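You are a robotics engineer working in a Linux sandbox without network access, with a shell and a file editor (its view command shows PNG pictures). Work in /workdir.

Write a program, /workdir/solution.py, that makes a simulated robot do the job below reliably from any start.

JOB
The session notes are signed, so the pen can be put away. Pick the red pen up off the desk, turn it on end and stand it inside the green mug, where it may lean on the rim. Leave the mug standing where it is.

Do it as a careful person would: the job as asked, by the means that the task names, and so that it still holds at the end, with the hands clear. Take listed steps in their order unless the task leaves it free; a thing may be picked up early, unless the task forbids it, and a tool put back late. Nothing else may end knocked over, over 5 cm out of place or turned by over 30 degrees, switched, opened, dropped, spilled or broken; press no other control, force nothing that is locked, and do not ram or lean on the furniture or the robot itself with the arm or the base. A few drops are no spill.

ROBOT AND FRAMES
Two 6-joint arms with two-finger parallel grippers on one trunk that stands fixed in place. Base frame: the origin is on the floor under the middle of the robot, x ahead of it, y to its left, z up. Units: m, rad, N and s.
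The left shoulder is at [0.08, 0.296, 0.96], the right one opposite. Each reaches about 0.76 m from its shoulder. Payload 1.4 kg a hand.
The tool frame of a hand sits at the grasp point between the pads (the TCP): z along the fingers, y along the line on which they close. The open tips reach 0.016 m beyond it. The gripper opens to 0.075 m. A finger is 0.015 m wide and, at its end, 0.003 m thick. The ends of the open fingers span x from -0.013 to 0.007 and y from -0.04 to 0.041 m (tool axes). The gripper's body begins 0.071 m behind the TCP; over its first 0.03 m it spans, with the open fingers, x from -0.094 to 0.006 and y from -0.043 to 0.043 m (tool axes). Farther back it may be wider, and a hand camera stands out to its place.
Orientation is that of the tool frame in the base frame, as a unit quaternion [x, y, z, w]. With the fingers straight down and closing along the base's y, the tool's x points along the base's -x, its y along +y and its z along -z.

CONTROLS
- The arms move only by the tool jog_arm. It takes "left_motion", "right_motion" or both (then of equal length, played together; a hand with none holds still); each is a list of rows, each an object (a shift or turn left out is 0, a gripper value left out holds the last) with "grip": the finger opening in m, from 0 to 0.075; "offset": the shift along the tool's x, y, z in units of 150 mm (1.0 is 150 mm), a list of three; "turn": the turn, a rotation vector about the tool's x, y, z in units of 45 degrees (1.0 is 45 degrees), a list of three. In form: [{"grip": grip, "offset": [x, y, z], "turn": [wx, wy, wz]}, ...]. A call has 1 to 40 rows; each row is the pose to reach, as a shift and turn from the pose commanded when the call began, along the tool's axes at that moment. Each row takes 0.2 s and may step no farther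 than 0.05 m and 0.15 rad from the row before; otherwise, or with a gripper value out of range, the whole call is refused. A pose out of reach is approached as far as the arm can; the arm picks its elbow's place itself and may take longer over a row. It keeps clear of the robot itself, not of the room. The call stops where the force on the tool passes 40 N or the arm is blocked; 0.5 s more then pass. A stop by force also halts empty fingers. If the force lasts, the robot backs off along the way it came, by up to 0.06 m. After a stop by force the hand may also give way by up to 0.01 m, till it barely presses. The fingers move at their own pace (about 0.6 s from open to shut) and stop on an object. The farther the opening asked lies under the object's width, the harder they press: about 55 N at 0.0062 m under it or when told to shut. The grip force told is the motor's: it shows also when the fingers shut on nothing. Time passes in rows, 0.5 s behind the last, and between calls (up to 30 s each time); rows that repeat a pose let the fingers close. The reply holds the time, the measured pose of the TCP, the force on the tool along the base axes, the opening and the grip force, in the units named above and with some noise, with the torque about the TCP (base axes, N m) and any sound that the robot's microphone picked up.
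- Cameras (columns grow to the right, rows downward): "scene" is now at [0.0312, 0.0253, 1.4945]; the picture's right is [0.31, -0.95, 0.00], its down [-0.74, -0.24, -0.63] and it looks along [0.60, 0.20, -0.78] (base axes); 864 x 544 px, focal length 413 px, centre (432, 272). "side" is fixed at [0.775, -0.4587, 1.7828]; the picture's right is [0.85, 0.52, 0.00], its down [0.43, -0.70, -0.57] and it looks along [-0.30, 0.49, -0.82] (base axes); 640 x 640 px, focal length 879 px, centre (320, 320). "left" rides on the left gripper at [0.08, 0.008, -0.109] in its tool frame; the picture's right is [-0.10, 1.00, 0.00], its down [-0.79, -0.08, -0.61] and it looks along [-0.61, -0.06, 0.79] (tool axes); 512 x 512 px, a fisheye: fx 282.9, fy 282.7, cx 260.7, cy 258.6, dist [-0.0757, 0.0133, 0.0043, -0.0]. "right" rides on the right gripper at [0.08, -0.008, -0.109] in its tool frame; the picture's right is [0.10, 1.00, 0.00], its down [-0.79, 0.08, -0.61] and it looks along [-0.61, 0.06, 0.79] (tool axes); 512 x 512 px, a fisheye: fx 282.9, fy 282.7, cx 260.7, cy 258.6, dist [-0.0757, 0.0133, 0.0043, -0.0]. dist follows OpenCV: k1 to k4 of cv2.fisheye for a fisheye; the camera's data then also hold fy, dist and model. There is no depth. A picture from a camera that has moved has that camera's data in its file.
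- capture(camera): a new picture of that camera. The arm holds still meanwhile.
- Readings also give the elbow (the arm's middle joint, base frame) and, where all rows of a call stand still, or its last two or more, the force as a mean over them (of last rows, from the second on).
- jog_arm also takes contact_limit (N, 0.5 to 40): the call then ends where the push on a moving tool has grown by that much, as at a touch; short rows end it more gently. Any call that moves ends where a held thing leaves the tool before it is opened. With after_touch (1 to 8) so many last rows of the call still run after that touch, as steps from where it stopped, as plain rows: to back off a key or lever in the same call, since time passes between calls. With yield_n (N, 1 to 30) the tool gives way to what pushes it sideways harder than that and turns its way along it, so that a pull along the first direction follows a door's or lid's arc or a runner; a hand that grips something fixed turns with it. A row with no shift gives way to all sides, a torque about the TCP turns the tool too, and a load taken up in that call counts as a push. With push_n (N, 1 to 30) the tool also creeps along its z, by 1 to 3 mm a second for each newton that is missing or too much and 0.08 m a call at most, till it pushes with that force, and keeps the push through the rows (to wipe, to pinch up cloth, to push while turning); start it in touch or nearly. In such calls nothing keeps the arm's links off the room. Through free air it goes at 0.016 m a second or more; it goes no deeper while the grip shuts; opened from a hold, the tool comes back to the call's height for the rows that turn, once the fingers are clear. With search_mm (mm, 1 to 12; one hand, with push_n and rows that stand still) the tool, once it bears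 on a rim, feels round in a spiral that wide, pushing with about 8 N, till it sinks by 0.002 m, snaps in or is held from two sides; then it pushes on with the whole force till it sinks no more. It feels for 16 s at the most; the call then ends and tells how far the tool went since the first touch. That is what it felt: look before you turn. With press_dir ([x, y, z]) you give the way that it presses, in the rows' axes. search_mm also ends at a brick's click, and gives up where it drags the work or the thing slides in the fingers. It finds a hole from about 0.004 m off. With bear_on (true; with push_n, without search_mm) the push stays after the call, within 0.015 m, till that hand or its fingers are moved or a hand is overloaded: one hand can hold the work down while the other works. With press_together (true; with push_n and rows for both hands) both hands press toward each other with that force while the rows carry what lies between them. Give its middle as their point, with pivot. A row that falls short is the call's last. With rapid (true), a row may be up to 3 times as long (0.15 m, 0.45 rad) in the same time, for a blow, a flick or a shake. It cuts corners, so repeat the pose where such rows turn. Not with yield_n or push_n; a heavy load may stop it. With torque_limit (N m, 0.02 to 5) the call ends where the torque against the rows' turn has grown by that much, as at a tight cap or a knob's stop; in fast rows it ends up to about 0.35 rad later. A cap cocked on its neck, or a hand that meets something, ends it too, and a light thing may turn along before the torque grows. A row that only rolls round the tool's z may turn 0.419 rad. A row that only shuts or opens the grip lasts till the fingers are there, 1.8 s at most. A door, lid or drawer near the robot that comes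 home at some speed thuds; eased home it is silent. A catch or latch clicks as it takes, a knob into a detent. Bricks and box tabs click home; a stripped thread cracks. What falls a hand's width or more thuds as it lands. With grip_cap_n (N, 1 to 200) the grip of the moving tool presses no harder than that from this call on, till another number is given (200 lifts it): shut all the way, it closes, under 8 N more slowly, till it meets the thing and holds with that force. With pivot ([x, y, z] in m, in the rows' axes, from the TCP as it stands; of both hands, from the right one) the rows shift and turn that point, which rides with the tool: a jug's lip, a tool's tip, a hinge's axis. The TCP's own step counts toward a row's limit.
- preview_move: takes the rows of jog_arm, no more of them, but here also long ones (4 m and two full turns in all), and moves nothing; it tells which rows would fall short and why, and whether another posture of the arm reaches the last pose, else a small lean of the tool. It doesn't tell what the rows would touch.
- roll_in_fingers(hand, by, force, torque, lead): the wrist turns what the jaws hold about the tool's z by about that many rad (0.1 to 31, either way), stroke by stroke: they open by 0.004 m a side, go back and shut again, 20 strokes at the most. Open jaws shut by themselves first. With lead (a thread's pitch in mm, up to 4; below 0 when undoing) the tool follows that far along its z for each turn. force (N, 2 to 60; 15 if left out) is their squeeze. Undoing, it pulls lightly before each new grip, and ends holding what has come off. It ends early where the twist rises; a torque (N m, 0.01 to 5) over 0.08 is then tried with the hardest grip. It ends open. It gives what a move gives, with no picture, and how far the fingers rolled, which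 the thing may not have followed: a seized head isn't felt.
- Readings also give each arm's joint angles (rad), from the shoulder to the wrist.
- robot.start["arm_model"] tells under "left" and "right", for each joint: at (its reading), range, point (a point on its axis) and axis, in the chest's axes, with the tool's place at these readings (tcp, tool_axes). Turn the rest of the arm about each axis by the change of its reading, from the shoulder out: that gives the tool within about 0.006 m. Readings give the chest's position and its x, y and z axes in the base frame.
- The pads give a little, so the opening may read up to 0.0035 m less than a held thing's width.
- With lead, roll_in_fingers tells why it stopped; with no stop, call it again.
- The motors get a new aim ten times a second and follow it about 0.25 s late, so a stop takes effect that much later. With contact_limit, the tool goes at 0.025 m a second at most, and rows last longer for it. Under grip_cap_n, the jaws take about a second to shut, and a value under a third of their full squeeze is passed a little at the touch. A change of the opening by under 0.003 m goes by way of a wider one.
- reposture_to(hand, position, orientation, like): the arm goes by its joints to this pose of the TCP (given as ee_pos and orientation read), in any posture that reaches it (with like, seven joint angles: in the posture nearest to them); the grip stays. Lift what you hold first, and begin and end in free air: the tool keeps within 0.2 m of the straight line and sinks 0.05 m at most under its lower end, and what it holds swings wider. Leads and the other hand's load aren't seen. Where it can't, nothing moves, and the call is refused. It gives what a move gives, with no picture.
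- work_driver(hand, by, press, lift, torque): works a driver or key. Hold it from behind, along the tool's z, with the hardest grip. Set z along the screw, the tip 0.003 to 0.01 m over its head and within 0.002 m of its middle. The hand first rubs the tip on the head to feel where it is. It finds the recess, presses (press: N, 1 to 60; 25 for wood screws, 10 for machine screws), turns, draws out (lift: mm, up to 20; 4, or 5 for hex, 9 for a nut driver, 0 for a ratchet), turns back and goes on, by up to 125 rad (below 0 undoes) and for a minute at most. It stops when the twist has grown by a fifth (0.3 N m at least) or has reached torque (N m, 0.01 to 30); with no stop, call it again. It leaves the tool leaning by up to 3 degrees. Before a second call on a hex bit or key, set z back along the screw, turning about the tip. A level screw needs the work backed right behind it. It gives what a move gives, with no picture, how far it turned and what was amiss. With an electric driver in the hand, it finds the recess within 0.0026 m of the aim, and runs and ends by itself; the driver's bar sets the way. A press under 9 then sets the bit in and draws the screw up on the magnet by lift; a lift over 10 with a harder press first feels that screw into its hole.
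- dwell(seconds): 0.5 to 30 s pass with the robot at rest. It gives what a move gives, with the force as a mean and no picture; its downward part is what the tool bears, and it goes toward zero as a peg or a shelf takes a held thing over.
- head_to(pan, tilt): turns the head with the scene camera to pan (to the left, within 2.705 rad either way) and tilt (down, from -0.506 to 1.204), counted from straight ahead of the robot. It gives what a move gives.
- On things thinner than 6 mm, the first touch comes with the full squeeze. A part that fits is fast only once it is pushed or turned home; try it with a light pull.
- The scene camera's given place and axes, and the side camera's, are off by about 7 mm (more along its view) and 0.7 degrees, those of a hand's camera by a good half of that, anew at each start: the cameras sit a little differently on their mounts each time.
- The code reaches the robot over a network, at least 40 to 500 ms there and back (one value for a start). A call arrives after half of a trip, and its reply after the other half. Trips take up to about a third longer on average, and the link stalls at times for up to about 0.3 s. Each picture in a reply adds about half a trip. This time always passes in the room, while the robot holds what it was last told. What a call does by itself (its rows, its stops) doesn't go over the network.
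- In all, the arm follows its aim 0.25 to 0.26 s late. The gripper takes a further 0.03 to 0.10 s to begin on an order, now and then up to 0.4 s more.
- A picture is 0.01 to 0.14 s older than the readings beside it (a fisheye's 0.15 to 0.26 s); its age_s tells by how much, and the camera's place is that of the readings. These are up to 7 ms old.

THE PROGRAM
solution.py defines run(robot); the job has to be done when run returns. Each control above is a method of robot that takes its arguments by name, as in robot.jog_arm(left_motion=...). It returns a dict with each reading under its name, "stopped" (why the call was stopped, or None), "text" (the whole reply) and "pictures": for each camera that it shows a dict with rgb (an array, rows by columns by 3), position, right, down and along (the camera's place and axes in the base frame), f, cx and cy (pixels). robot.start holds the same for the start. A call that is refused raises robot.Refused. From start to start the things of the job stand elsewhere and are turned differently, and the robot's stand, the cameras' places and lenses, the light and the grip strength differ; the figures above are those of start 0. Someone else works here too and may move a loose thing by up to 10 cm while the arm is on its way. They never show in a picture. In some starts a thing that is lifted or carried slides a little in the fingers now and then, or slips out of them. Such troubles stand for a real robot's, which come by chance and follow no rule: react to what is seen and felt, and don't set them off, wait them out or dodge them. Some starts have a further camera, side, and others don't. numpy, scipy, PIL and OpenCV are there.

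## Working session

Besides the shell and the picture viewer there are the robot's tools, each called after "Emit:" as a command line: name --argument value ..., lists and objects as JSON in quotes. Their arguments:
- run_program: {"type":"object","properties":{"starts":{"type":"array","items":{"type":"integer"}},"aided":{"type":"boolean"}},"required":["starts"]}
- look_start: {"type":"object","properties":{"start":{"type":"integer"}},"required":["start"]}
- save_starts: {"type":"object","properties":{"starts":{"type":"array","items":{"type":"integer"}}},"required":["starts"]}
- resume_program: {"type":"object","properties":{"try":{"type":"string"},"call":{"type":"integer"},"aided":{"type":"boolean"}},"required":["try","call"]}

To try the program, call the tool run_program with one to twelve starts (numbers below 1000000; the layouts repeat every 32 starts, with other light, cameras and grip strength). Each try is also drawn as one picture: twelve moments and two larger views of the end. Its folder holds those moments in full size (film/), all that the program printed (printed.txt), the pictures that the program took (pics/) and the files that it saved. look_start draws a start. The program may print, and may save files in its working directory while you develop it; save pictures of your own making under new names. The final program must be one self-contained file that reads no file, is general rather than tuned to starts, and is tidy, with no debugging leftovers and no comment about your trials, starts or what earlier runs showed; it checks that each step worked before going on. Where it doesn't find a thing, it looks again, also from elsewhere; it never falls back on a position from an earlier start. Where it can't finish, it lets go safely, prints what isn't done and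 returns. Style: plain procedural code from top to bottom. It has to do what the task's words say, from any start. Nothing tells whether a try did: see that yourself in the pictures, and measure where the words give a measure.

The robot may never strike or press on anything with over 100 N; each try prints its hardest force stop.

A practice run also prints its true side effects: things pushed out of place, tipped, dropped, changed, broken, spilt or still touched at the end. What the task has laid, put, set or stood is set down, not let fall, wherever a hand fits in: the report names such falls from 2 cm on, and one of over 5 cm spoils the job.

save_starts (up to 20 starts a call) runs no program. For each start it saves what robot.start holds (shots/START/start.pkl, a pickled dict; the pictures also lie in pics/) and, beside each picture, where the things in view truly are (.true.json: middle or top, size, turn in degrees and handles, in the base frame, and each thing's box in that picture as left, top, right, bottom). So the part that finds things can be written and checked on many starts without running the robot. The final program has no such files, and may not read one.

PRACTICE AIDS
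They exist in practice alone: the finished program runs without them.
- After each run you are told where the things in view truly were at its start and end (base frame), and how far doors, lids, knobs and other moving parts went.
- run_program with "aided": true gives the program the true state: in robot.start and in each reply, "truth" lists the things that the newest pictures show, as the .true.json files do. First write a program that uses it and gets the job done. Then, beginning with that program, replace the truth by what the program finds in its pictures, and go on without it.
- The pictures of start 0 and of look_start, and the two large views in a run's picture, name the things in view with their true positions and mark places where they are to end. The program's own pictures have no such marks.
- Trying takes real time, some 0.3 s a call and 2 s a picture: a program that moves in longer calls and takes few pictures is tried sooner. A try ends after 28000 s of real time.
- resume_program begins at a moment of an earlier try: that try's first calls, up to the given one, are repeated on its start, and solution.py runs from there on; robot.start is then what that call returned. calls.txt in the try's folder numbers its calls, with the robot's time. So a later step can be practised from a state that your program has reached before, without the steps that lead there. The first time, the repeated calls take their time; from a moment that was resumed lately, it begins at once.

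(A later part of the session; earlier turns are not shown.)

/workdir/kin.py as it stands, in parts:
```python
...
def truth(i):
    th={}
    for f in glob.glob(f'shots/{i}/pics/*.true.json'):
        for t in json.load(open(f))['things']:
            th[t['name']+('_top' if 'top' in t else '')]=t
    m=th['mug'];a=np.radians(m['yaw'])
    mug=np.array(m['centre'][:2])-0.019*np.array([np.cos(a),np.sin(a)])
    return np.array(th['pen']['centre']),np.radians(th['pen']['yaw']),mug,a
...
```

```bash
cd /workdir; cat > feas.py <<'E'
import numpy as np,pickle
from kin import *
L1=0.264;L2=np.hypot(.245,.06);D2=np.arctan2(.06,.245);L3=0.074;OFF=np.array([0.044,0,0.1663])
def ik(hand,P,R):
    base=np.array([0.06,0.3 if hand=='left' else -0.3,0.96])
    W=P-R@OFF-base
    yaw=np.arctan2(W[...,1],W[...,0]);r=np.hypot(W[...,0],W[...,1])-0.02
    er=np.stack([np.cos(yaw),np.sin(yaw),0*yaw],-1);et=np.stack([-np.sin(yaw),np.cos(yaw),0*yaw],-1)
    z=R[...,2]
    side=np.arcsin(np.clip((z*et).sum(-1),-1,1));pitch=np.arctan2(-z[...,2],(z*er).sum(-1))
    x0=-np.sin(pitch)[...,None]*er-np.cos(pitch)[...,None]*np.array([0,0,1.])
    y0=np.cross(z,x0)
    roll=np.arctan2((R[...,0]*y0).sum(-1),(R[...,0]*x0).sum(-1))
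    a=r-L3*np.cos(pitch);b=W[...,2]+L3*np.sin(pitch);d=np.hypot(a,b)
    c=np.clip((d*d-L1*L1-L2*L2)/(2*L1*L2),-1,1);bend=np.arccos(c)
    q2=np.arctan2(a,b)-np.arctan2(L2*np.sin(bend),L1+L2*np.cos(bend))
    q3=bend+D2;q4=pitch-q2-(q3-np.pi/2)
    return np.stack([yaw,q2,q3,q4,side,roll],-1),L1+L2-d
def margin(q,slack):
    return np.minimum.reduce([slack/0.12,1.536-abs(q[...,3]),1.536-abs(q[...,4])-0.25,2.059-abs(q[...,5])])
def frame(d,u,g):
    # d: pen direction, u: unit normal to the pen on the hand's side, g: signed angle from tool z to d
    s=np.sign(g)
    z=np.cos(g)*d-abs(np.sin(g))*u; x=np.sin(g)*d+s*np.cos(g)*u
    return np.stack([x,np.cross(z,x),z],-1)
if __name__=='__main__':
  np.set_printoptions(precision=2,suppress=True,linewidth=200)
  s=pickle.load(open('shots/0/start.pkl','rb'))
  for h in('left','right'):
    print(ik(h,np.array(s[h+'_ee_pos']),Rot.from_quat(s[h+'_orientation']).as_matrix()),s[h+'_joint angles'])
  for i in range(32):
    pen,yaw,mug,_=truth(i)
    out=[]
    for case in (1,-1):
      best=(-9,)
      for h in('left','right'):
        for e in(1,-1):
            d=e*np.array([np.cos(yaw),np.sin(yaw),0])
            for g in np.radians([60,70,80,90,100])*case:
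                R=frame(d,np.array([0,0,1.]),g)
                P=pen-0.047*d-0.011*R[:,2]
                m1=min(margin(*ik(h,P,R)),margin(*ik(h,P+[0,0,.08],R)))
                az=np.radians(np.arange(0,360,5));u=np.stack([np.cos(az),np.sin(az),0*az],-1)
                R2=frame(np.array([0,0,-1.]),u,g)
                P2=np.array([*mug,0.885])-0.011*R2[...,2]
                m2=np.minimum(margin(*ik(h,P2,R2)),margin(*ik(h,P2+[0,0,.11],R2)))
                k=m2.argmax()
                if min(m1,m2[k])>best[0]: best=(min(m1,m2[k]),h[0],e,round(np.degrees(g)),round(m1,2),round(m2[k],2),round(np.degrees(az[k])))
      out.append('%5.2f %s %2d %4d %5.2f %5.2f %3d'%best)
    print('%2d'%i,' | '.join(out))
E
python3 feas.py
```

```text
(array([-0.21,  0.14,  1.76,  1.24,  0.  , -0.21]), np.float64(0.14182017065312308)) [0.213, 0.141, 0.0, 1.761, 1.237, 1.574, 0.215]
(array([ 0.78,  0.33,  1.35,  1.45, -0.01,  0.78]), np.float64(0.07789002249450633)) [0.784, 0.332, 0.0, 1.354, 1.456, 1.578, 0.78]
 0  0.20 l -1   60  0.20  0.44 160 | -0.09 l -1  -70  0.37 -0.09 100
 1  0.42 r -1   60  0.42  1.05 185 |  0.20 r -1  -60  0.63  0.20 120
 2  0.33 l  1   80  0.33  0.52 145 |  0.08 r -1  -60  0.60  0.08 260
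 3  0.33 l  1   60  0.33  0.38 150 | -0.04 r -1  -60  0.06 -0.04 265
 4  0.43 r  1   80  0.43  0.58 220 |  0.25 r  1  -60  0.26  0.25 255
 5  0.12 l -1  100  0.12  0.47 140 | -0.30 r  1  -60 -0.30  0.13 255
 6 -0.08 l  1   60 -0.08  0.86 135 |  0.12 l  1  -60  0.46  0.12  75
 7 -0.14 l -1  100 -0.14  0.46 165 | -0.24 r  1  -60 -0.24 -0.04 140
 8 -0.10 r  1   60 -0.10  1.13 205 | -0.09 l  1  -60  1.20 -0.09  80
 9  0.46 l  1  100  0.60  0.46 160 |  0.07 r  1  -60  0.24  0.07 135
10  0.51 l  1   60  0.51  0.70 160 |  0.04 l  1  -70  0.71  0.04  95
11  0.09 l -1   80  0.09  0.34 140 |  0.19 r  1  -60  0.90  0.19 255
12  0.16 l  1   60  0.16  0.98 140 |  0.19 l  1  -60  0.74  0.19  75
13  0.02 l  1  100  0.18  0.02 140 | -0.00 r -1  -60  0.10 -0.00 250
14  0.30 l -1  100  0.30  0.38 100 |  0.19 r -1  -60  0.50  0.19 135
15  0.42 l -1   60  0.42  0.54 150 | -0.03 l -1  -70  0.31 -0.03  90
16 -0.03 l  1  100  0.08 -0.03 110 |  0.13 l -1  -60  1.20  0.13 210
17 -0.11 r  1   60 -0.11  0.44 200 | -0.10 r  1  -70  0.19 -0.10 260
18 -0.40 l  1   60 -0.40  0.47 150 | -0.07 l  1  -60  0.83 -0.07 205
19  0.10 l  1  100  0.10  0.30 115 | -0.21 l -1  -60  1.08 -0.21 105
20  0.17 l -1  100  0.17  0.42 135 |  0.25 r  1  -60  0.69  0.25 125
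21  0.32 l  1   70  0.32  0.38 135 |  0.25 r -1  -60  0.63  0.25 130
22  0.08 r -1  100  0.37  0.08 250 |  0.00 r  1  -60  0.96  0.00 150
23 -0.04 l -1  100 -0.04  0.26 155 | -0.41 r  1  -60 -0.24 -0.41 155
24 -0.06 l  1   60 -0.06  0.26 140 |  0.14 r  1  -60  0.14  0.17 265
25 -0.26 l  1   60 -0.26  1.05 135 |  0.24 r  1  -60  0.68  0.24 270
26 -0.03 l  1  100  0.04 -0.03 140 | -0.12 r  1  -70  0.37 -0.12 130
27  0.38 r  1   60  0.38  1.15 200 |  0.24 r  1  -60  0.79  0.24 270
28 -0.02 l -1  100 -0.02  0.37 140 |  0.01 r  1  -60  0.01  0.13 255
29 -0.02 l -1   80 -0.02  0.08 140 |  0.09 r -1  -60  0.60  0.09 130
30 -0.41 l -1  100 -0.41  0.35 115 | -0.20 l  1  -60  0.97 -0.20 210
31 -0.16 r  1   60 -0.16  0.82 200 | -0.29 l  1  -70 -0.02 -0.29 200
```

```bash
cd /workdir; cat > feas2.py <<'E'
from feas import *
import sys
np.set_printoptions(precision=2,suppress=True,linewidth=200)
LEAN=float(sys.argv[1]);BETA=float(sys.argv[2])
Z=np.array([0,0,1.])
def best_for(pen,yaw,mug,gs):
      best=(-9,)
      az=np.radians(np.arange(0,360,6))
      ds=[-Z]+[np.array([np.sin(l)*np.cos(a),np.sin(l)*np.sin(a),-np.cos(l)]) for l in np.radians([LEAN]) for a in np.radians(np.arange(0,360,30))]
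      D=np.array(ds)[:,None,:]+0*az[None,:,None]
      u=np.stack([np.cos(az),np.sin(az),0*az],-1)[None]+0*D
      u=u-(u*D).sum(-1,keepdims=True)*D;u/=np.linalg.norm(u,axis=-1,keepdims=True)
      for h in('left','right'):
        for g in np.radians(gs):
          R2=frame(D,u,g)
          mid=np.array([*mug,0.811])
          P2=mid-D*(0.118-0.044/-D[...,2:])-0.011*R2[...,2]
          m2=np.minimum(margin(*ik(h,P2,R2)),margin(*ik(h,P2-0.11*D,R2)))
          k=np.unravel_index(m2.argmax(),m2.shape)
          for e in(1,-1):
            d=e*np.array([np.cos(yaw),np.sin(yaw),0])
            for b in np.radians([0,-BETA,BETA]):
                R=frame(d,np.cos(b)*Z+np.sin(b)*np.cross(Z,d),g)
                P=pen-0.047*d-0.011*R[:,2]
                m1=min(margin(*ik(h,P,R)),margin(*ik(h,P+[0,0,.05],R)))
                if min(m1,m2[k])>best[0]: best=(min(m1,m2[k]),h[0],e,round(np.degrees(g)),round(np.degrees(b)),round(m1,2),round(m2[k],2),k[0],round(np.degrees(az[k[1]])))
      return best
for i in range(32):
    pen,yaw,mug,_=truth(i)
    print('%2d'%i,' | '.join('%5.2f %s %2d %4d %3d %5.2f %5.2f %2d %3d'%best_for(pen,yaw,mug,gs) for gs in([65,75,85,95,105,115],[-55,-65,-75,-85,-95])))
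E
python3 feas2.py 20 10
```

```text
 0  0.41 l  1  115  10  0.47  0.41  7 198 |  0.22 l -1  -55   0  0.67  0.22 12 228
 1  0.50 r  1   95 -10  0.50  0.76  8 204 |  0.44 r -1  -55   0  0.69  0.44  3 108
 2  0.42 l -1  115  10  0.54  0.42  4 126 |  0.36 r -1  -55   0  0.78  0.36  3 126
 3  0.60 l -1  105  10  0.60  0.61  7 162 |  0.28 r -1  -55  10  0.52  0.28  3 138
 4  0.78 r  1   75 -10  0.78  1.05  5 168 |  0.31 r  1  -65   0  0.31  0.36 11 270
 5  0.41 l -1  105 -10  0.46  0.41  9 156 |  0.14 r  1  -55 -10  0.14  0.38  3 120
 6  0.17 l -1  115  10  0.17  0.23  4  90 |  0.36 l  1  -55   0  0.64  0.36 10 210
 7  0.39 l -1  115 -10  0.58  0.39  8 156 |  0.12 r  1  -55 -10  0.12  0.26  1 264
 8  0.40 l -1  115   0  0.45  0.40  7 174 |  0.22 l  1  -55   0  1.23  0.22 11 204
 9  0.64 l  1   85  10  0.72  0.64  2 132 |  0.32 r  1  -55   0  0.42  0.32  1 264
10  0.79 l -1   95 -10  0.86  0.79  5 138 |  0.32 l  1  -55   0  0.68  0.32  1  90
11  0.43 l -1   65 -10  0.43  0.72 12 138 |  0.50 r  1  -55   0  0.83  0.50  3 114
12  0.40 l -1  105 -10  0.40  0.51  5 108 |  0.39 l  1  -55   0  0.74  0.39  1  60
13  0.23 l -1   75   0  0.38  0.23 12 138 |  0.32 r -1  -55   0  0.34  0.32  2 120
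14  0.66 l -1   85  10  0.66  0.79  9 162 |  0.48 r -1  -55   0  0.73  0.48 12 276
15  0.51 l -1   65 -10  0.51  1.03 10 174 |  0.29 l -1  -55   0  0.44  0.29  1  84
16  0.37 l  1  105  10  0.37  0.56  7 180 |  0.40 l -1  -55   0  1.18  0.40 11 222
17  0.35 l -1  115 -10  0.35  0.36  8 156 |  0.22 r  1  -55   0  0.61  0.22  3 132
18  0.29 l -1  115 -10  0.29  0.41  7 186 |  0.23 r  1  -55 -10  0.23  0.35  1 276
19  0.45 l  1  115   0  0.68  0.45  5 126 |  0.14 l -1  -55   0  1.03  0.14 12 222
20  0.38 l -1  105 -10  0.63  0.38  0 132 |  0.49 r  1  -55   0  0.92  0.49  3 108
21  0.42 l -1  115  10  0.42  0.44  7 156 |  0.50 r -1  -55   0  0.79  0.50  3 114
22  0.63 r -1  105 -10  0.76  0.63  7 180 |  0.33 r  1  -55   0  0.90  0.33  3 138
23  0.22 l -1  105 -10  0.38  0.22  3 144 | -0.11 r  1  -55   0 -0.02 -0.11  1 258
24 -0.06 l  1   65  10 -0.06  0.97 10 162 |  0.43 r  1  -55 -10  0.43  0.45  3 126
25  0.15 l -1  115   0  0.22  0.15  4  84 |  0.56 r  1  -55   0  0.89  0.56 12 288
26  0.18 l  1   75   0  0.34  0.18 12 138 |  0.22 r  1  -55   0  0.99  0.22 12 258
27  0.70 r -1   95 -10  0.79  0.70  7 180 |  0.54 r  1  -55   0  0.70  0.54 12 282
28  0.33 l -1  105 -10  0.43  0.33  0 138 |  0.33 r  1  -55 -10  0.33  0.39 12 264
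29  0.06 l  1  115 -10  0.06  0.12  3 132 |  0.37 r -1  -55   0  0.83  0.37 12 264
30  0.29 l -1  115  10  0.29  0.46  7 174 |  0.07 l  1  -55   0  1.03  0.07  1  96
31  0.11 r  1   65 -10  0.11  1.08 11 216 |  0.03 r  1  -55 -10  0.03  0.38  3 126
```

```bash
cd /workdir; cat > lib0.py <<'E'
import numpy as np, cv2, pickle
from scipy.spatial.transform import Rotation as Rot
np.set_printoptions(precision=4,suppress=True,linewidth=200)
Z=np.array([0,0,1.])
S={}
def note(r):
    S['r']=r; return r
def pose(h):
    return np.array(S['r'][h+'_ee_pos']),Rot.from_quat(S['r'][h+'_orientation']).as_matrix()
def rows_to(h,P,R,step=0.035,turn=0.12,grip=None,hold=1,n=None):
    p0,R0=pose(h)
    off=R0.T@(P-p0);rv=Rot.from_matrix(R0.T@R).as_rotvec()
    n=n or max(1,int(np.ceil(max(np.linalg.norm(off)/step,np.linalg.norm(rv)/turn))))
    rows=[dict(offset=list(map(float,off*k/n/0.15)),turn=list(map(float,rv*k/n/(np.pi/4)))) for k in range(1,n+1)]
    rows+=[dict(rows[-1])]*hold
    if grip is not None: rows[0]['grip']=grip
    return rows
def go(robot,h,P,R,step=0.035,grip=None,hold=1,**kw):
    r=note(robot.jog_arm(**{h+'_motion':rows_to(h,P,R,step=step,grip=grip,hold=hold)},**kw))
    p,Rm=pose(h)
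    print('go',h,'t',r['t'],'err',(p-P)*1000,np.degrees(Rot.from_matrix(Rm@R.T).as_rotvec()).round(1),'F',r[h+'_contact_force'],'w',r[h+'_grip_width'],r['stopped'],list(r.get('pictures',{})))
    return r
def frame(d,u,g):
    s=np.sign(g)
    z=np.cos(g)*d-abs(np.sin(g))*u; x=np.sin(g)*d+s*np.cos(g)*u
    return np.stack([x,np.cross(z,x),z],-1)
def snap(robot,c):
    r=note(robot.capture(camera=c)); S['n']=S.get('n',0)+1
    pickle.dump(r,open('cap%02d_%s.pkl'%(S['n'],c),'wb'))
    return r
E
cat lib0.py > solution.py; cat >> solution.py <<'E'
def run(robot):
    note(robot.start)
    T={t['name']:t for t in robot.start['truth'] if 'centre' in t}
    print(T)
    pen=np.array(T['pen']['centre']);yaw=np.radians(T['pen']['yaw'])
    down=np.diag([-1.,1,-1])
    r=note(robot.jog_arm(left_motion=rows_to('left',np.array([0.28,0.45,0.98]),down,n=12),right_motion=rows_to('right',np.array([0.28,-0.45,0.98]),down,n=12)))
    print(r['text'])
    r=note(robot.head_to(pan=0.0,tilt=0.95));print(r['text'],list(r['pictures']))
    r=snap(robot,'scene');print(r['text'],r.keys())
    h='left'
    d=-np.array([np.cos(yaw),np.sin(yaw),0])
    R=frame(d,Z,np.radians(-90))
    go(robot,h,pen+[0,0,0.14],R)
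    go(robot,h,pen+[0,0,0.14],R)
    snap(robot,h)
    go(robot,h,pen+[0,0,0.07],R)
    snap(robot,h)
    R=frame(d,Z,np.radians(-55))
    P=pen-0.047*d-0.011*R[:,2]
    go(robot,h,P+[0,0,0.09],R)
    go(robot,h,P+[0,0,0.09],R)
    snap(robot,h)
    go(robot,h,P+[0,0,0.035],R,grip=0.04)
    go(robot,h,P+[0,0,0.035],R)
    snap(robot,h);snap(robot,'side')
    r=go(robot,h,P+[0,0,-0.01],R,step=0.004,contact_limit=5);print(r['text'],P)
    snap(robot,h);snap(robot,'side')
    r=note(robot.jog_arm(left_motion=[dict(grip=0.0)]*3,grip_cap_n=20));print(r['text'])
    snap(robot,h)
    go(robot,h,P+[0,0,0.06],R,step=0.01)
    snap(robot,h);snap(robot,'side')
    print(robot.preview_move(left_motion=rows_to(h,P+[0.3,0,0.06],R)))
E
```

```text
(no output)
```

Emit:
run_program --starts '[0]' --aided true

```text
start 0: the program crashed; ended at 5 s after 3 calls; force stops 0; side effects: none; picture: runs/003_start0/film.png
truly, at the start (base frame, m): pen middle [0.56, 0.171, 0.765], turned 109.0 degrees; mug top [0.66, 0.094, 0.767], turned -92.0 degrees; sticky notes middle [0.45, 0.41, 0.765], turned -78.0 degrees; mug middle [0.66, 0.076, 0.807], turned -92.0 degrees; headphone plug middle [0.651, 0.41, 0.767], turned -90.0 degrees
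truly, at the end (base frame, m): pen middle [0.56, 0.171, 0.765], turned 109.0 degrees; mug top [0.66, 0.094, 0.767], turned -92.0 degrees; sticky notes middle [0.45, 0.41, 0.765], turned -78.0 degrees; headphone lead middle [0.535, 0.592, 0.765]; headphone plug middle [0.651, 0.41, 0.767], turned -90.0 degrees
002, 1.0, 0.007, 0.001]
left_contact_force: [-1.3, -1.8, -1.3]
left_torque: [0.07, -0.01, 0.04]
left_grip_width: 0.075
left_finger_force: 0.1
left_joint angles: [-0.513, 0.108, 0.0, 1.71, 1.312, 1.581, -0.51]
left_elbow: [0.1018, 0.3241, 1.222]
right_ee_pos: [0.2757, -0.4481, 0.9802]
right_orientation: [0.002, 1.0, -0.002, -0.003]
right_contact_force: [-2.9, 1.9, -1.7]
right_torque: [-0.02, 0.04, -0.07]
right_grip_width: 0.075
right_finger_force: 0.2
right_joint angles: [-0.515, 0.106, 0.0, 1.714, 1.326, 1.578, -0.511]
right_elbow: [0.102, -0.324, 1.2231]
left joints allow a turn about the tool's z of: [1.571, -2.793]
right joints allow a turn about the tool's z of: [2.793, -1.571]
chest position: [-0.0, -0.0001, 0.9601]
chest axes: [[1.0, 0.0, 0.0], [0.0, 1.0, 0.0], [0.0, 0.0, 1.0]]
head pan, tilt: [0.318, 0.89]
t: 4.6
left_ee_pos: [0.2792, 0.4502, 0.9798]
left_orientation: [-0.002, 1.0, 0.007, 0.001]
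left_contact_force: [-2.0, -2.9, -0.9]
left_torque: [0.05, -0.02, 0.06]
left_grip_width: 0.075
left_finger_force: 0.1
left_joint angles: [-0.513, 0.11, 0.0, 1.71, 1.312, 1.581, -0.51]
left_elbow: [0.1018, 0.3241, 1.222]
right_ee_pos: [0.2758, -0.4481, 0.9803]
right_orientation: [0.002, 1.0, -0.002, -0.003]
right_contact_force: [-2.6, 2.1, -1.7]
right_torque: [-0.01, 0.07, -0.05]
right_grip_width: 0.075
right_finger_force: 0.1
right_joint angles: [-0.515, 0.106, 0.0, 1.714, 1.326, 1.578, -0.511]
right_elbow: [0.102, -0.324, 1.2231]
chest position: [-0.0, -0.0001, 0.9601]
chest axes: [[1.0, 0.0, 0.0], [0.0, 1.0, 0.0], [0.0, 0.0, 1.0]]
head pan, tilt: [0.0, 0.949] []
taken dict_keys(['stopped', 'text', 'taken', 'truth', 'pictures'])
Traceback (most recent call last):
  File "solution.py", line 44, in run
    go(robot,h,pen+[0,0,0.14],R)
    ~~^^^^^^^^^^^^^^^^^^^^^^^^^^
  File "solution.py", line 19, in go
    r=note(robot.jog_arm(**{h+'_motion':rows_to(h,P,R,step=step,grip=grip,hold=hold)},**kw))
                                        ~~~~~~~^^^^^^^^^^^^^^^^^^^^^^^^^^^^^^^^^^^^^
  File "solution.py", line 11, in rows_to
    p0,R0=pose(h)
          ~~~~^^^
  File "solution.py", line 9, in pose
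    return np.array(S['r'][h+'_ee_pos']),Rot.from_quat(S['r'][h+'_orientation']).as_matrix()
                    ~~~~~~^^^^^^^^^^^^^
KeyError: 'left_ee_pos'
```

```bash
cd /workdir; python3 - <<'E'
for f in('lib0.py','solution.py'):
    s=open(f).read()
    s=s.replace("r=note(robot.capture(camera=c)); S","r=robot.capture(camera=c); r['state']=S['r']; S")
    open(f,'w').write(s)
E
```

```text
(no output)
```

Emit:
run_program --starts '[0]' --aided true

```text
start 0: the program ran to its end; ended at 25 s after 24 calls; force stops 0; side effects: pen is still touched; picture: runs/004_start0/film.png
truly, at the start (base frame, m): pen middle [0.56, 0.171, 0.765], turned 109.0 degrees; mug top [0.66, 0.094, 0.767], turned -92.0 degrees; sticky notes middle [0.45, 0.41, 0.765], turned -78.0 degrees; mug middle [0.66, 0.076, 0.807], turned -92.0 degrees; headphone plug middle [0.651, 0.41, 0.767], turned -90.0 degrees
truly, at the end (base frame, m): pen middle [0.556, 0.172, 0.808], turned 107.0 degrees; mug top [0.66, 0.094, 0.767], turned -92.0 degrees; mug middle [0.66, 0.076, 0.807], turned -92.0 degrees; sticky notes middle [0.45, 0.41, 0.765], turned -78.0 degrees; headphone plug middle [0.651, 0.41, 0.767], turned -90.0 degrees; control key middle [0.783, -0.001, 0.767], slid to -0.0 (shut 0.0, open 0.001); fn key middle [0.783, -0.026, 0.767], slid to -0.0 (shut 0.0, open 0.001); shift key middle [0.801, -0.007, 0.767], slid to -0.0 (shut 0.0, open 0.001); caps key middle [0.819, -0.003, 0.768], slid to -0.0 (shut 0.0, open 0.001); alt key middle [0.783, -0.049, 0.767], slid to -0.0 (shut 0.0, open 0.001); letter z key middle [0.801, -0.037, 0.767], slid to -0.0 (shut 0.0, open 0.001); headphone lead middle [0.535, 0.592, 0.765]; tab key middle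 [0.837, 0.0, 0.769], slid to -0.0 (shut 0.0, open 0.001); letter a key middle [0.82, -0.028, 0.768], slid to -0.0 (shut 0.0, open 0.001); letter x key middle [0.802, -0.055, 0.767], slid to -0.0 (shut 0.0, open 0.001); backtick key middle [0.855, 0.005, 0.77], slid to -0.0 (shut 0.0, open 0.001)
truly, parts that move: control key slides from 0 (shut) to 1 (open) mm: -0 at the start, -0 to -0 on the way, -0 at the end; fn key slides from 0 (shut) to 1 (open) mm: -0 at the start, -0 to -0 on the way, -0 at the end; shift key slides from 0 (shut) to 1 (open) mm: -0 at the start, -0 to -0 on the way, -0 at the end; caps key slides from 0 (shut) to 1 (open) mm: -0 at the start, -0 to -0 on the way, -0 at the end; alt key slides from 0 (shut) to 1 (open) mm: -0 at the start, -0 to -0 on the way, -0 at the end; letter z key slides from 0 (shut) to 1 (open) mm: -0 at the start, -0 to -0 on the way, -0 at the end; tab key slides from 0 (shut) to 1 (open) mm: -0 at the start, -0 to -0 on the way, -0 at the end; letter a key slides from 0 (shut) to 1 (open) mm: -0 at the start, -0 to -0 on the way, -0 at the end
 0.094, 0.767], 'size': [0.051, 0.051], 'yaw': -92.0}, {'name': 'mug', 'centre': [0.66, 0.076, 0.807], 'size': [0.116, 0.078, 0.095], 'yaw': -92.0, 'tilt': 0, 'foot_top_z': [0.76, 0.855], 'handles': [[0.658, 0.023, 0.815]]}, {'name': 'sticky notes', 'centre': [0.45, 0.41, 0.765], 'size': [0.076, 0.076, 0.01], 'yaw': -78.0, 'tilt': 0, 'foot_top_z': [0.76, 0.77]}, {'name': 'headphone plug', 'centre': [0.651, 0.41, 0.767], 'size': [0.014, 0.014, 0.075], 'yaw': -90.0, 'tilt': 90, 'foot_top_z': [0.76, 0.774]}, {'name': 'control key', 'centre': [0.783, -0.001, 0.767], 'handles': [[0.783, -0.001, 0.768]], 'moves': 'slides', 'axis': [0.04, 0.0, -1.0], 'now': -0.0, 'shut_open': [0.0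, 0.001]}, {'name': 'fn key', 'centre': [0.783, -0.026, 0.767], 'handles': [[0.783, -0.026, 0.768]], 'moves': 'slides', 'axis': [0.04, 0.0, -1.0], 'now': -0.0, 'shut_open': [0.0, 0.001]}, {'name': 'shift key', 'centre': [0.801, -0.007, 0.767], 'handles': [[0.801, -0.007, 0.769]], 'moves': 'slides', 'axis': [0.04, 0.0, -1.0], 'now': -0.0, 'shut_open': [0.0, 0.001]}, {'name': 'caps key', 'centre': [0.819, -0.003, 0.768], 'handles': [[0.819, -0.003, 0.77]], 'moves': 'slides', 'axis': [0.04, 0.0, -1.0], 'now': -0.0, 'shut_open': [0.0, 0.001]}, {'name': 'alt key', 'centre': [0.783, -0.049, 0.767], 'handles': [[0.783, -0.049, 0.768]], 'moves': 'slides', 'axis': [0.04, 0.0, -1.0], 'now': -0.0, 'shut_open': [0.0, 0.001]}, {'name': 'letter z key', 'centre': [0.801, -0.037, 0.767], 'handles': [[0.801, -0.037, 0.769]], 'moves': 'slides', 'axis': [0.04, 0.0, -1.0], 'now': -0.0, 'shut_open': [0.0, 0.001]}, {'name': 'headphone lead', 'centre': [0.535, 0.592, 0.765], 'corners': [[0.679, 0.66, 0.803], [0.459, 0.712, 0.762], [0.451, 0.539, 0.762], [0.613, 0.41, 0.767]], 'top_z': 0.804}, {'name': 'tab key', 'centre': [0.837, 0.0, 0.769], 'handles': [[0.837, 0.0, 0.77]], 'moves': 'slides', 'axis': [0.04, 0.0, -1.0], 'now': -0.0, 'shut_open': [0.0, 0.001]}, {'name': 'letter a key', 'centre': [0.82, -0.028, 0.768], 'handles': [[0.82, -0.028, 0.77]], 'moves': 'slides', 'axis': [0.04, 0.0, -1.0], 'now': -0.0, 'shut_open': [0.0, 0.001]}, {'name': 'letter x key', 'centre': [0.802, -0.055, 0.767], 'handles': [[0.802, -0.055, 0.769]], 'moves': 'slides', 'axis': [0.04, 0.0, -1.0], 'now': -0.0, 'shut_open': [0.0, 0.001]}, {'name': 'backtick key', 'centre': [0.855, 0.005, 0.77], 'handles': [[0.855, 0.005, 0.771]], 'moves': 'slides', 'axis': [0.04, 0.0, -1.0], 'now': -0.0, 'shut_open': [0.0, 0.001]}],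 'pictures': {}}
```

```bash
cd /workdir; D=runs/004_start0; ls $D $D/pics; cut -c1-330 $D/printed.txt | grep -v -E '^(right|chest|head|left_elbow)' | tail -n +20; cut -c1-150 $D/calls.txt
```

```text
runs/004_start0:
calls.txt
cap01_scene.pkl
cap02_left.pkl
cap03_left.pkl
cap04_left.pkl
cap05_left.pkl
cap06_side.pkl
cap07_left.pkl
cap08_side.pkl
cap09_left.pkl
cap10_left.pkl
cap11_side.pkl
film
film.png
pics
printed.txt
solution.py

runs/004_start0/pics:
000_left.json
000_left.png
000_right.json
000_right.png
000_scene.json
000_scene.png
000_side.json
000_side.png
003_scene.json
003_scene.png
006_left.json
006_left.png
009_left.json
009_left.png
012_left.json
012_left.png
016_left.json
016_left.png
017_side.json
017_side.png
019_left.json
019_left.png
020_side.json
020_side.png
023_left.json
023_left.png
025_left.json
025_left.png
026_side.json
026_side.png
go left t 7.4 err [-46.3  48.6  17. ] [-1.3 -1.6 13.2] F [1.6, 0.2, -0.7] w 0.075 None []
go left t 8.3 err [-45.6  46.5  16.1] [-1.3 -1.6 12.2] F [-13.3, 3.9, -4.0] w 0.075 None []
go left t 9.8 err [-14.6  20.4  39.3] [-1.9 -3.6  6.2] F [-11.7, 3.0, -3.2] w 0.075 None []
go left t 11.8 err [-14.7442   2.895   -2.2107] [ 1.6  4.4 -0.1] F [7.2, 0.5, 0.7] w 0.075 None []
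go left t 12.9 err [-4.2442 -0.705  -3.4107] [ 0.2  0.6 -0.6] F [-0.4, -0.5, -0.4] w 0.075 None []
go left t 14.3 err [ 6.0558 -0.705  12.3893] [-0.1 -1.9 -0.1] F [0.4, -0.7, 1.1] w 0.0401 None []
go left t 15.4 err [-1.6442  1.095  -2.2107] [-0.2  0.3  0. ] F [-6.5, -0.8, 0.5] w 0.0401 None []
go left t 18.5 err [ 1.4558  0.595  15.6893] [-0.1 -0.1  0.1] F [2.3, 0.5, 0.2] w 0.0401 stopped in row 10 (left hand): the force on the tool changed by as much as was asked; the commanded pose now lies on the row's line, as far along as the tool got []
t: 18.5
left_ee_pos: [0.5441, 0.222, 0.7797]
left_orientation: [0.553, 0.776, -0.175, 0.246]
left_contact_force: [2.3, 0.5, 0.2]
left_torque: [0.01, 0.02, 0.04]
left_grip_width: 0.0401
left_finger_force: 0.2
left_joint angles: [0.045, 0.874, 0.0, 1.417, 0.593, 1.005, -1.117]
left joints allow a turn about the tool's z of: [0.873, -3.316]
stopped in row 10 (left hand): the force on the tool changed by as much as was asked; the commanded pose now lies on the row's line, as far along as the tool got [0.5426 0.2214 0.774 ]
t: 22.4
left_ee_pos: [0.5447, 0.2211, 0.7793]
left_orientation: [0.555, 0.775, -0.175, 0.248]
left_contact_force: [-0.7, 0.1, 0.0]
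left_mean force: [0.6, -0.12, 0.09]
left_torque: [-0.02, 0.02, 0.03]
left_grip_width: 0.0082
left_finger_force: 22.5
left_joint angles: [0.047, 0.876, 0.0, 1.419, 0.588, 1.005, -1.119]
left joints allow a turn about the tool's z of: [0.873, -3.316]
go left t 24.8 err [ -3.7442   0.595  -11.0107] [-0.2  1.3 -0. ] F [0.6, 0.3, -3.0] w 0.008 None []
{'stopped': None, 'text': "left hand would fall short: row 3, 4, 5, 6, 7, 8, 9, 10 (row 3: the arm can't take that pose from this posture; short by 0.022 m and 0.0 rad; no clear posture reaches the last pose from here)", 'left hand would fall short': "row 3, 4, 5, 6, 7, 8, 9, 10 (row 3: the arm can't take that pose from this pos
1 3.2 s jog_arm
2 4.6 s head_to
3 4.7 s capture
4 7.4 s jog_arm
5 8.3 s jog_arm
6 8.4 s capture
7 9.8 s jog_arm
8 9.9 s capture
9 11.8 s jog_arm
10 12.9 s jog_arm
11 13.0 s capture
12 14.3 s jog_arm
13 15.4 s jog_arm
14 15.5 s capture
15 15.7 s capture
16 18.5 s jog_arm
17 18.7 s capture
18 18.9 s capture
19 22.4 s jog_arm
20 22.6 s capture
21 24.8 s jog_arm
22 24.9 s capture
23 25.1 s capture
24 25.4 s preview_move
```

View /workdir/runs/004_start0/film.png

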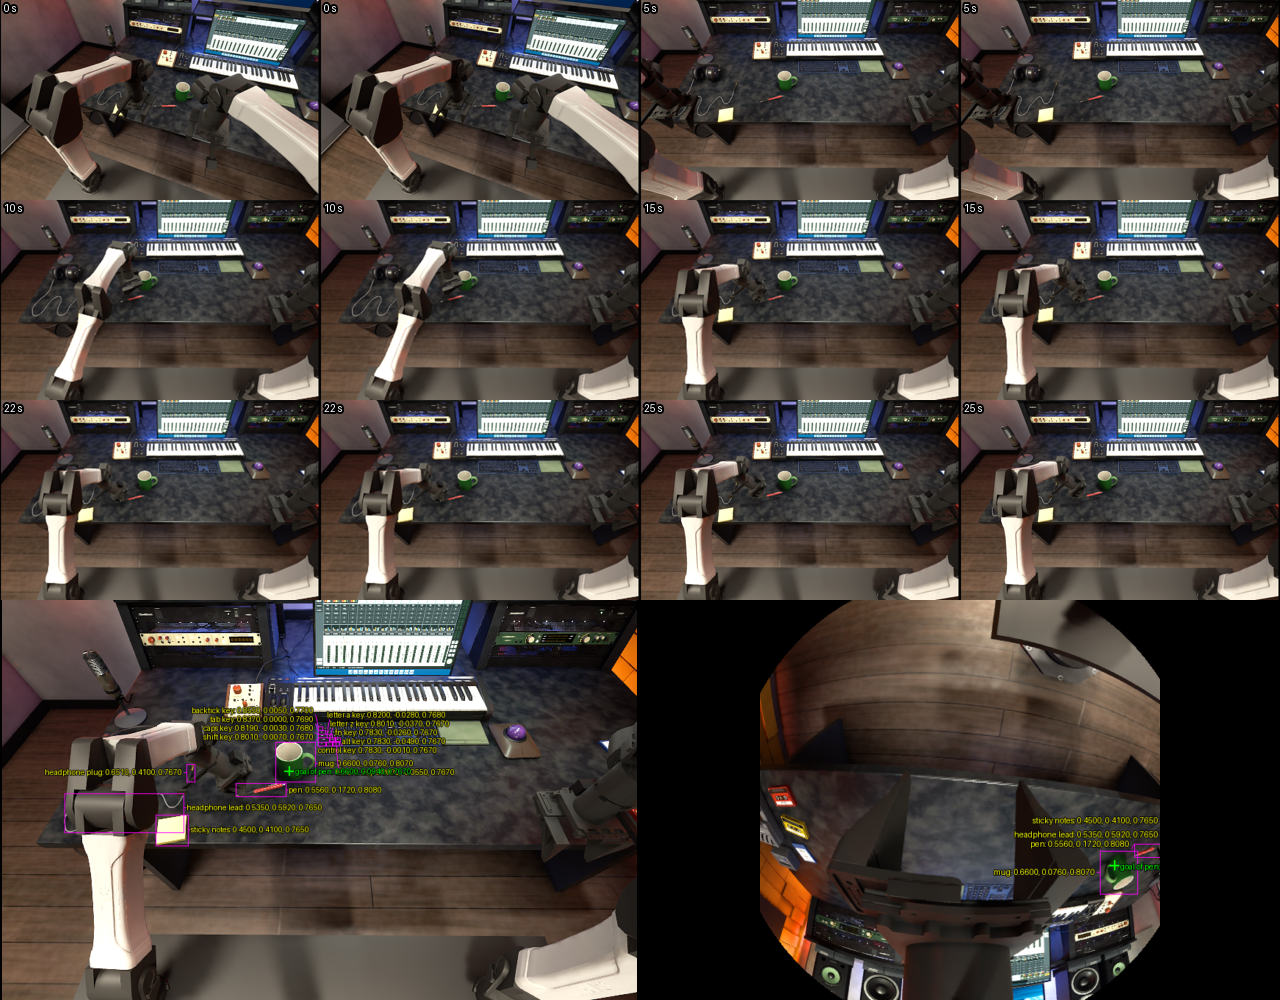

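```bash
cd /workdir; python3 -c "
import cv2,numpy as np
D='runs/004_start0/pics/'
ims=[cv2.imread(D+f'{i:03d}_left.png') for i in (6,9,12,16,19,25)]
cv2.imwrite('pics/a.png',np.vstack([np.hstack(ims[:3]),np.hstack(ims[3:])]))
ims=[cv2.resize(cv2.imread(D+f'{i:03d}_side.png')[150:450,280:580],None,fx=2,fy=2,interpolation=cv2.INTER_CUBIC) for i in (0,20,26)]
cv2.imwrite('pics/b.png',np.hstack(ims))
"
```

```text
(no output)
```

View /workdir/pics/a.png

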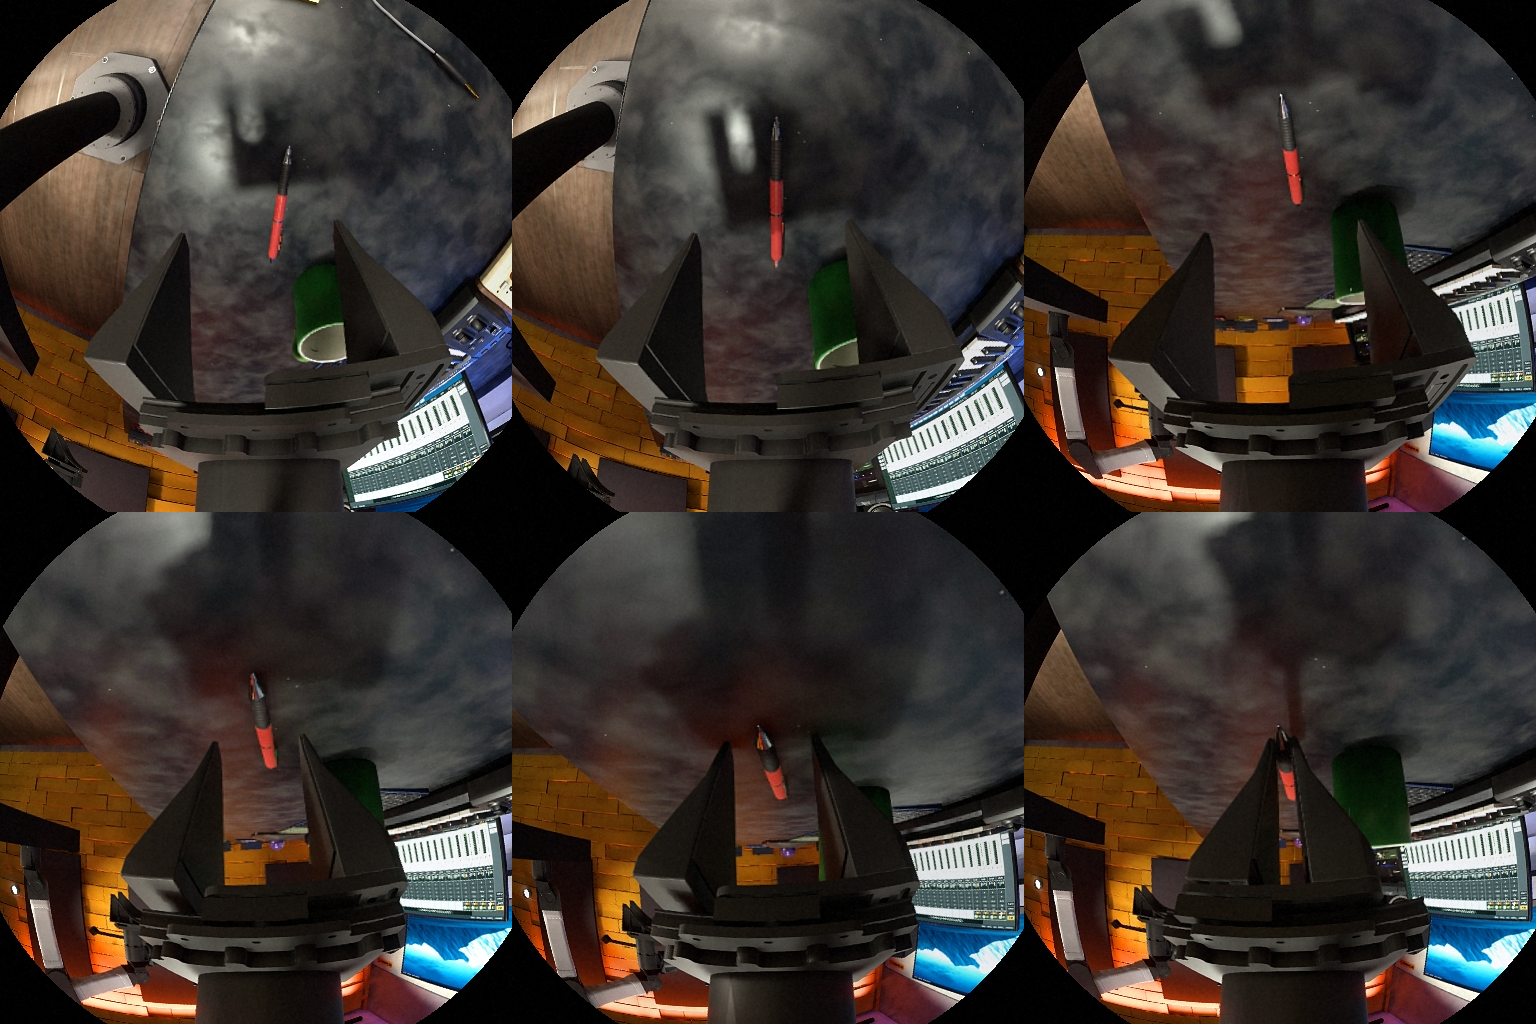

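View /workdir/pics/b.png

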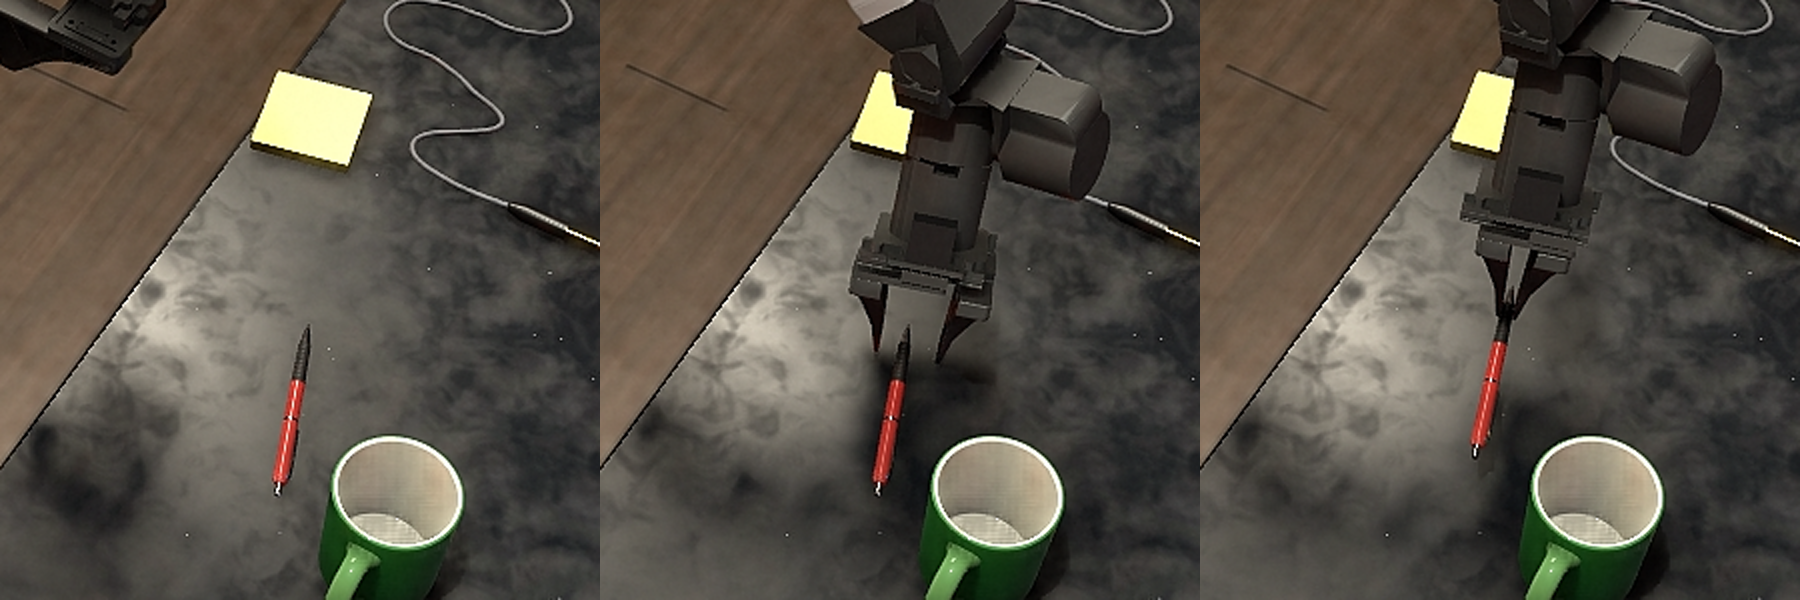

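```bash
cd /workdir; cat > camu.py <<'E'
import numpy as np,cv2,pickle,json
from scipy.spatial.transform import Rotation as Rot
np.set_printoptions(precision=4,suppress=True,linewidth=200)
def axes(c): return np.array([c['right'],c['down'],c['along']])
def project(c,P):
    q=(np.asarray(P)-c['position'])@axes(c).T
    r=np.hypot(q[...,0],q[...,1])+1e-12
    if 'dist' in c:
        t=np.arctan2(r,q[...,2]);k=c['dist'];s=t*(1+k[0]*t**2+k[1]*t**4+k[2]*t**6+k[3]*t**8)/r
    else: s=1/q[...,2]
    return np.stack([c['cx']+c['f']*s*q[...,0],c['cy']+c.get('fy',c['f'])*s*q[...,1]],-1)
def rays(c,uv):
    uv=np.asarray(uv,float)
    x=(uv[...,0]-c['cx'])/c['f'];y=(uv[...,1]-c['cy'])/c.get('fy',c['f'])
    if 'dist' in c:
        rd=np.hypot(x,y)+1e-12;t=rd.copy();k=c['dist']
        for _ in range(12): t=rd/(1+k[0]*t**2+k[1]*t**4+k[2]*t**6+k[3]*t**8)
        q=np.stack([x/rd*np.sin(t),y/rd*np.sin(t),np.cos(t)],-1)
    else:
        q=np.stack([x,y,1+0*x],-1);q/=np.linalg.norm(q,axis=-1,keepdims=True)
    return q@axes(c)
E
python3 - <<'E'
from camu import *
r=pickle.load(open('runs/004_start0/cap02_left.pkl','rb'));c=r['pictures']['left'];s=r['state']
p=np.array(s['left_ee_pos']);R=Rot.from_quat(s['left_orientation']).as_matrix()
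o=R.T@(c['position']-p);print(o)
for uv,y in(((186,234),-.0375),((135,345),-.0375),((192,400),-.0375),((335,221),.0375),((393,323),.0375),((345,363),.0375)):
    d=R.T@rays(c,uv);print(uv,o+d*(y-o[1])/d[1])
for uv in((85,357),(448,350)):
    d=R.T@rays(c,uv);print(uv,o+d*(-0.062-o[2])/d[2])
for P in([0.007,-.0375,.016],[0.007,.0375,.016],[-.013,-.0375,.016],[-.013,.0375,.016]): print(P,project(c,p+R@P))
# rectified pen from the side camera and hand camera
out=[]
for f,cn in(('shots/0/start.pkl','side'),('runs/004_start0/cap03_left.pkl','left'),('runs/004_start0/cap02_left.pkl','left'),('runs/004_start0/cap04_left.pkl','left'),('runs/004_start0/cap01_scene.pkl','scene')):
    c=pickle.load(open(f,'rb'))['pictures'][cn]
    a=np.radians(109);d=np.array([np.cos(a),np.sin(a),0]);n=np.array([-d[1],d[0],0])
    S,T=np.meshgrid(np.arange(-.11,.11,.0002),np.arange(-.022,.022,.0002))
    uv=project(c,np.array([.56,.171,.765])+S[...,None]*d+T[...,None]*n).astype(np.float32)
    im=cv2.remap(c['rgb'][...,::-1],uv[...,0],uv[...,1],cv2.INTER_CUBIC)
    for k in range(0,1100,50): cv2.line(im,(k,0),(k,18 if k==550 else 8),(0,255,255),1)
    out.append(im)
cv2.imwrite('pics/a.png',np.vstack(out))
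E
```

```text
[ 0.0808  0.0075 -0.1104]
(186, 234) [ 0.0087 -0.0375  0.0082]
(135, 345) [ 0.0167 -0.0375 -0.0661]
(192, 400) [-0.0424 -0.0375 -0.0583]
(335, 221) [0.0105 0.0375 0.006 ]
(393, 323) [ 0.0231  0.0375 -0.0682]
(345, 363) [-0.0396  0.0375 -0.0429]
(85, 357) [-0.0018 -0.0747 -0.062 ]
(448, 350) [-0.013   0.0781 -0.062 ]
[0.007, -0.0375, 0.016] [189.8738 228.8468]
[0.007, 0.0375, 0.016] [330.5407 217.1064]
[-0.013, -0.0375, 0.016] [197.9128 258.125 ]
[-0.013, 0.0375, 0.016] [329.0625 247.9035]
```

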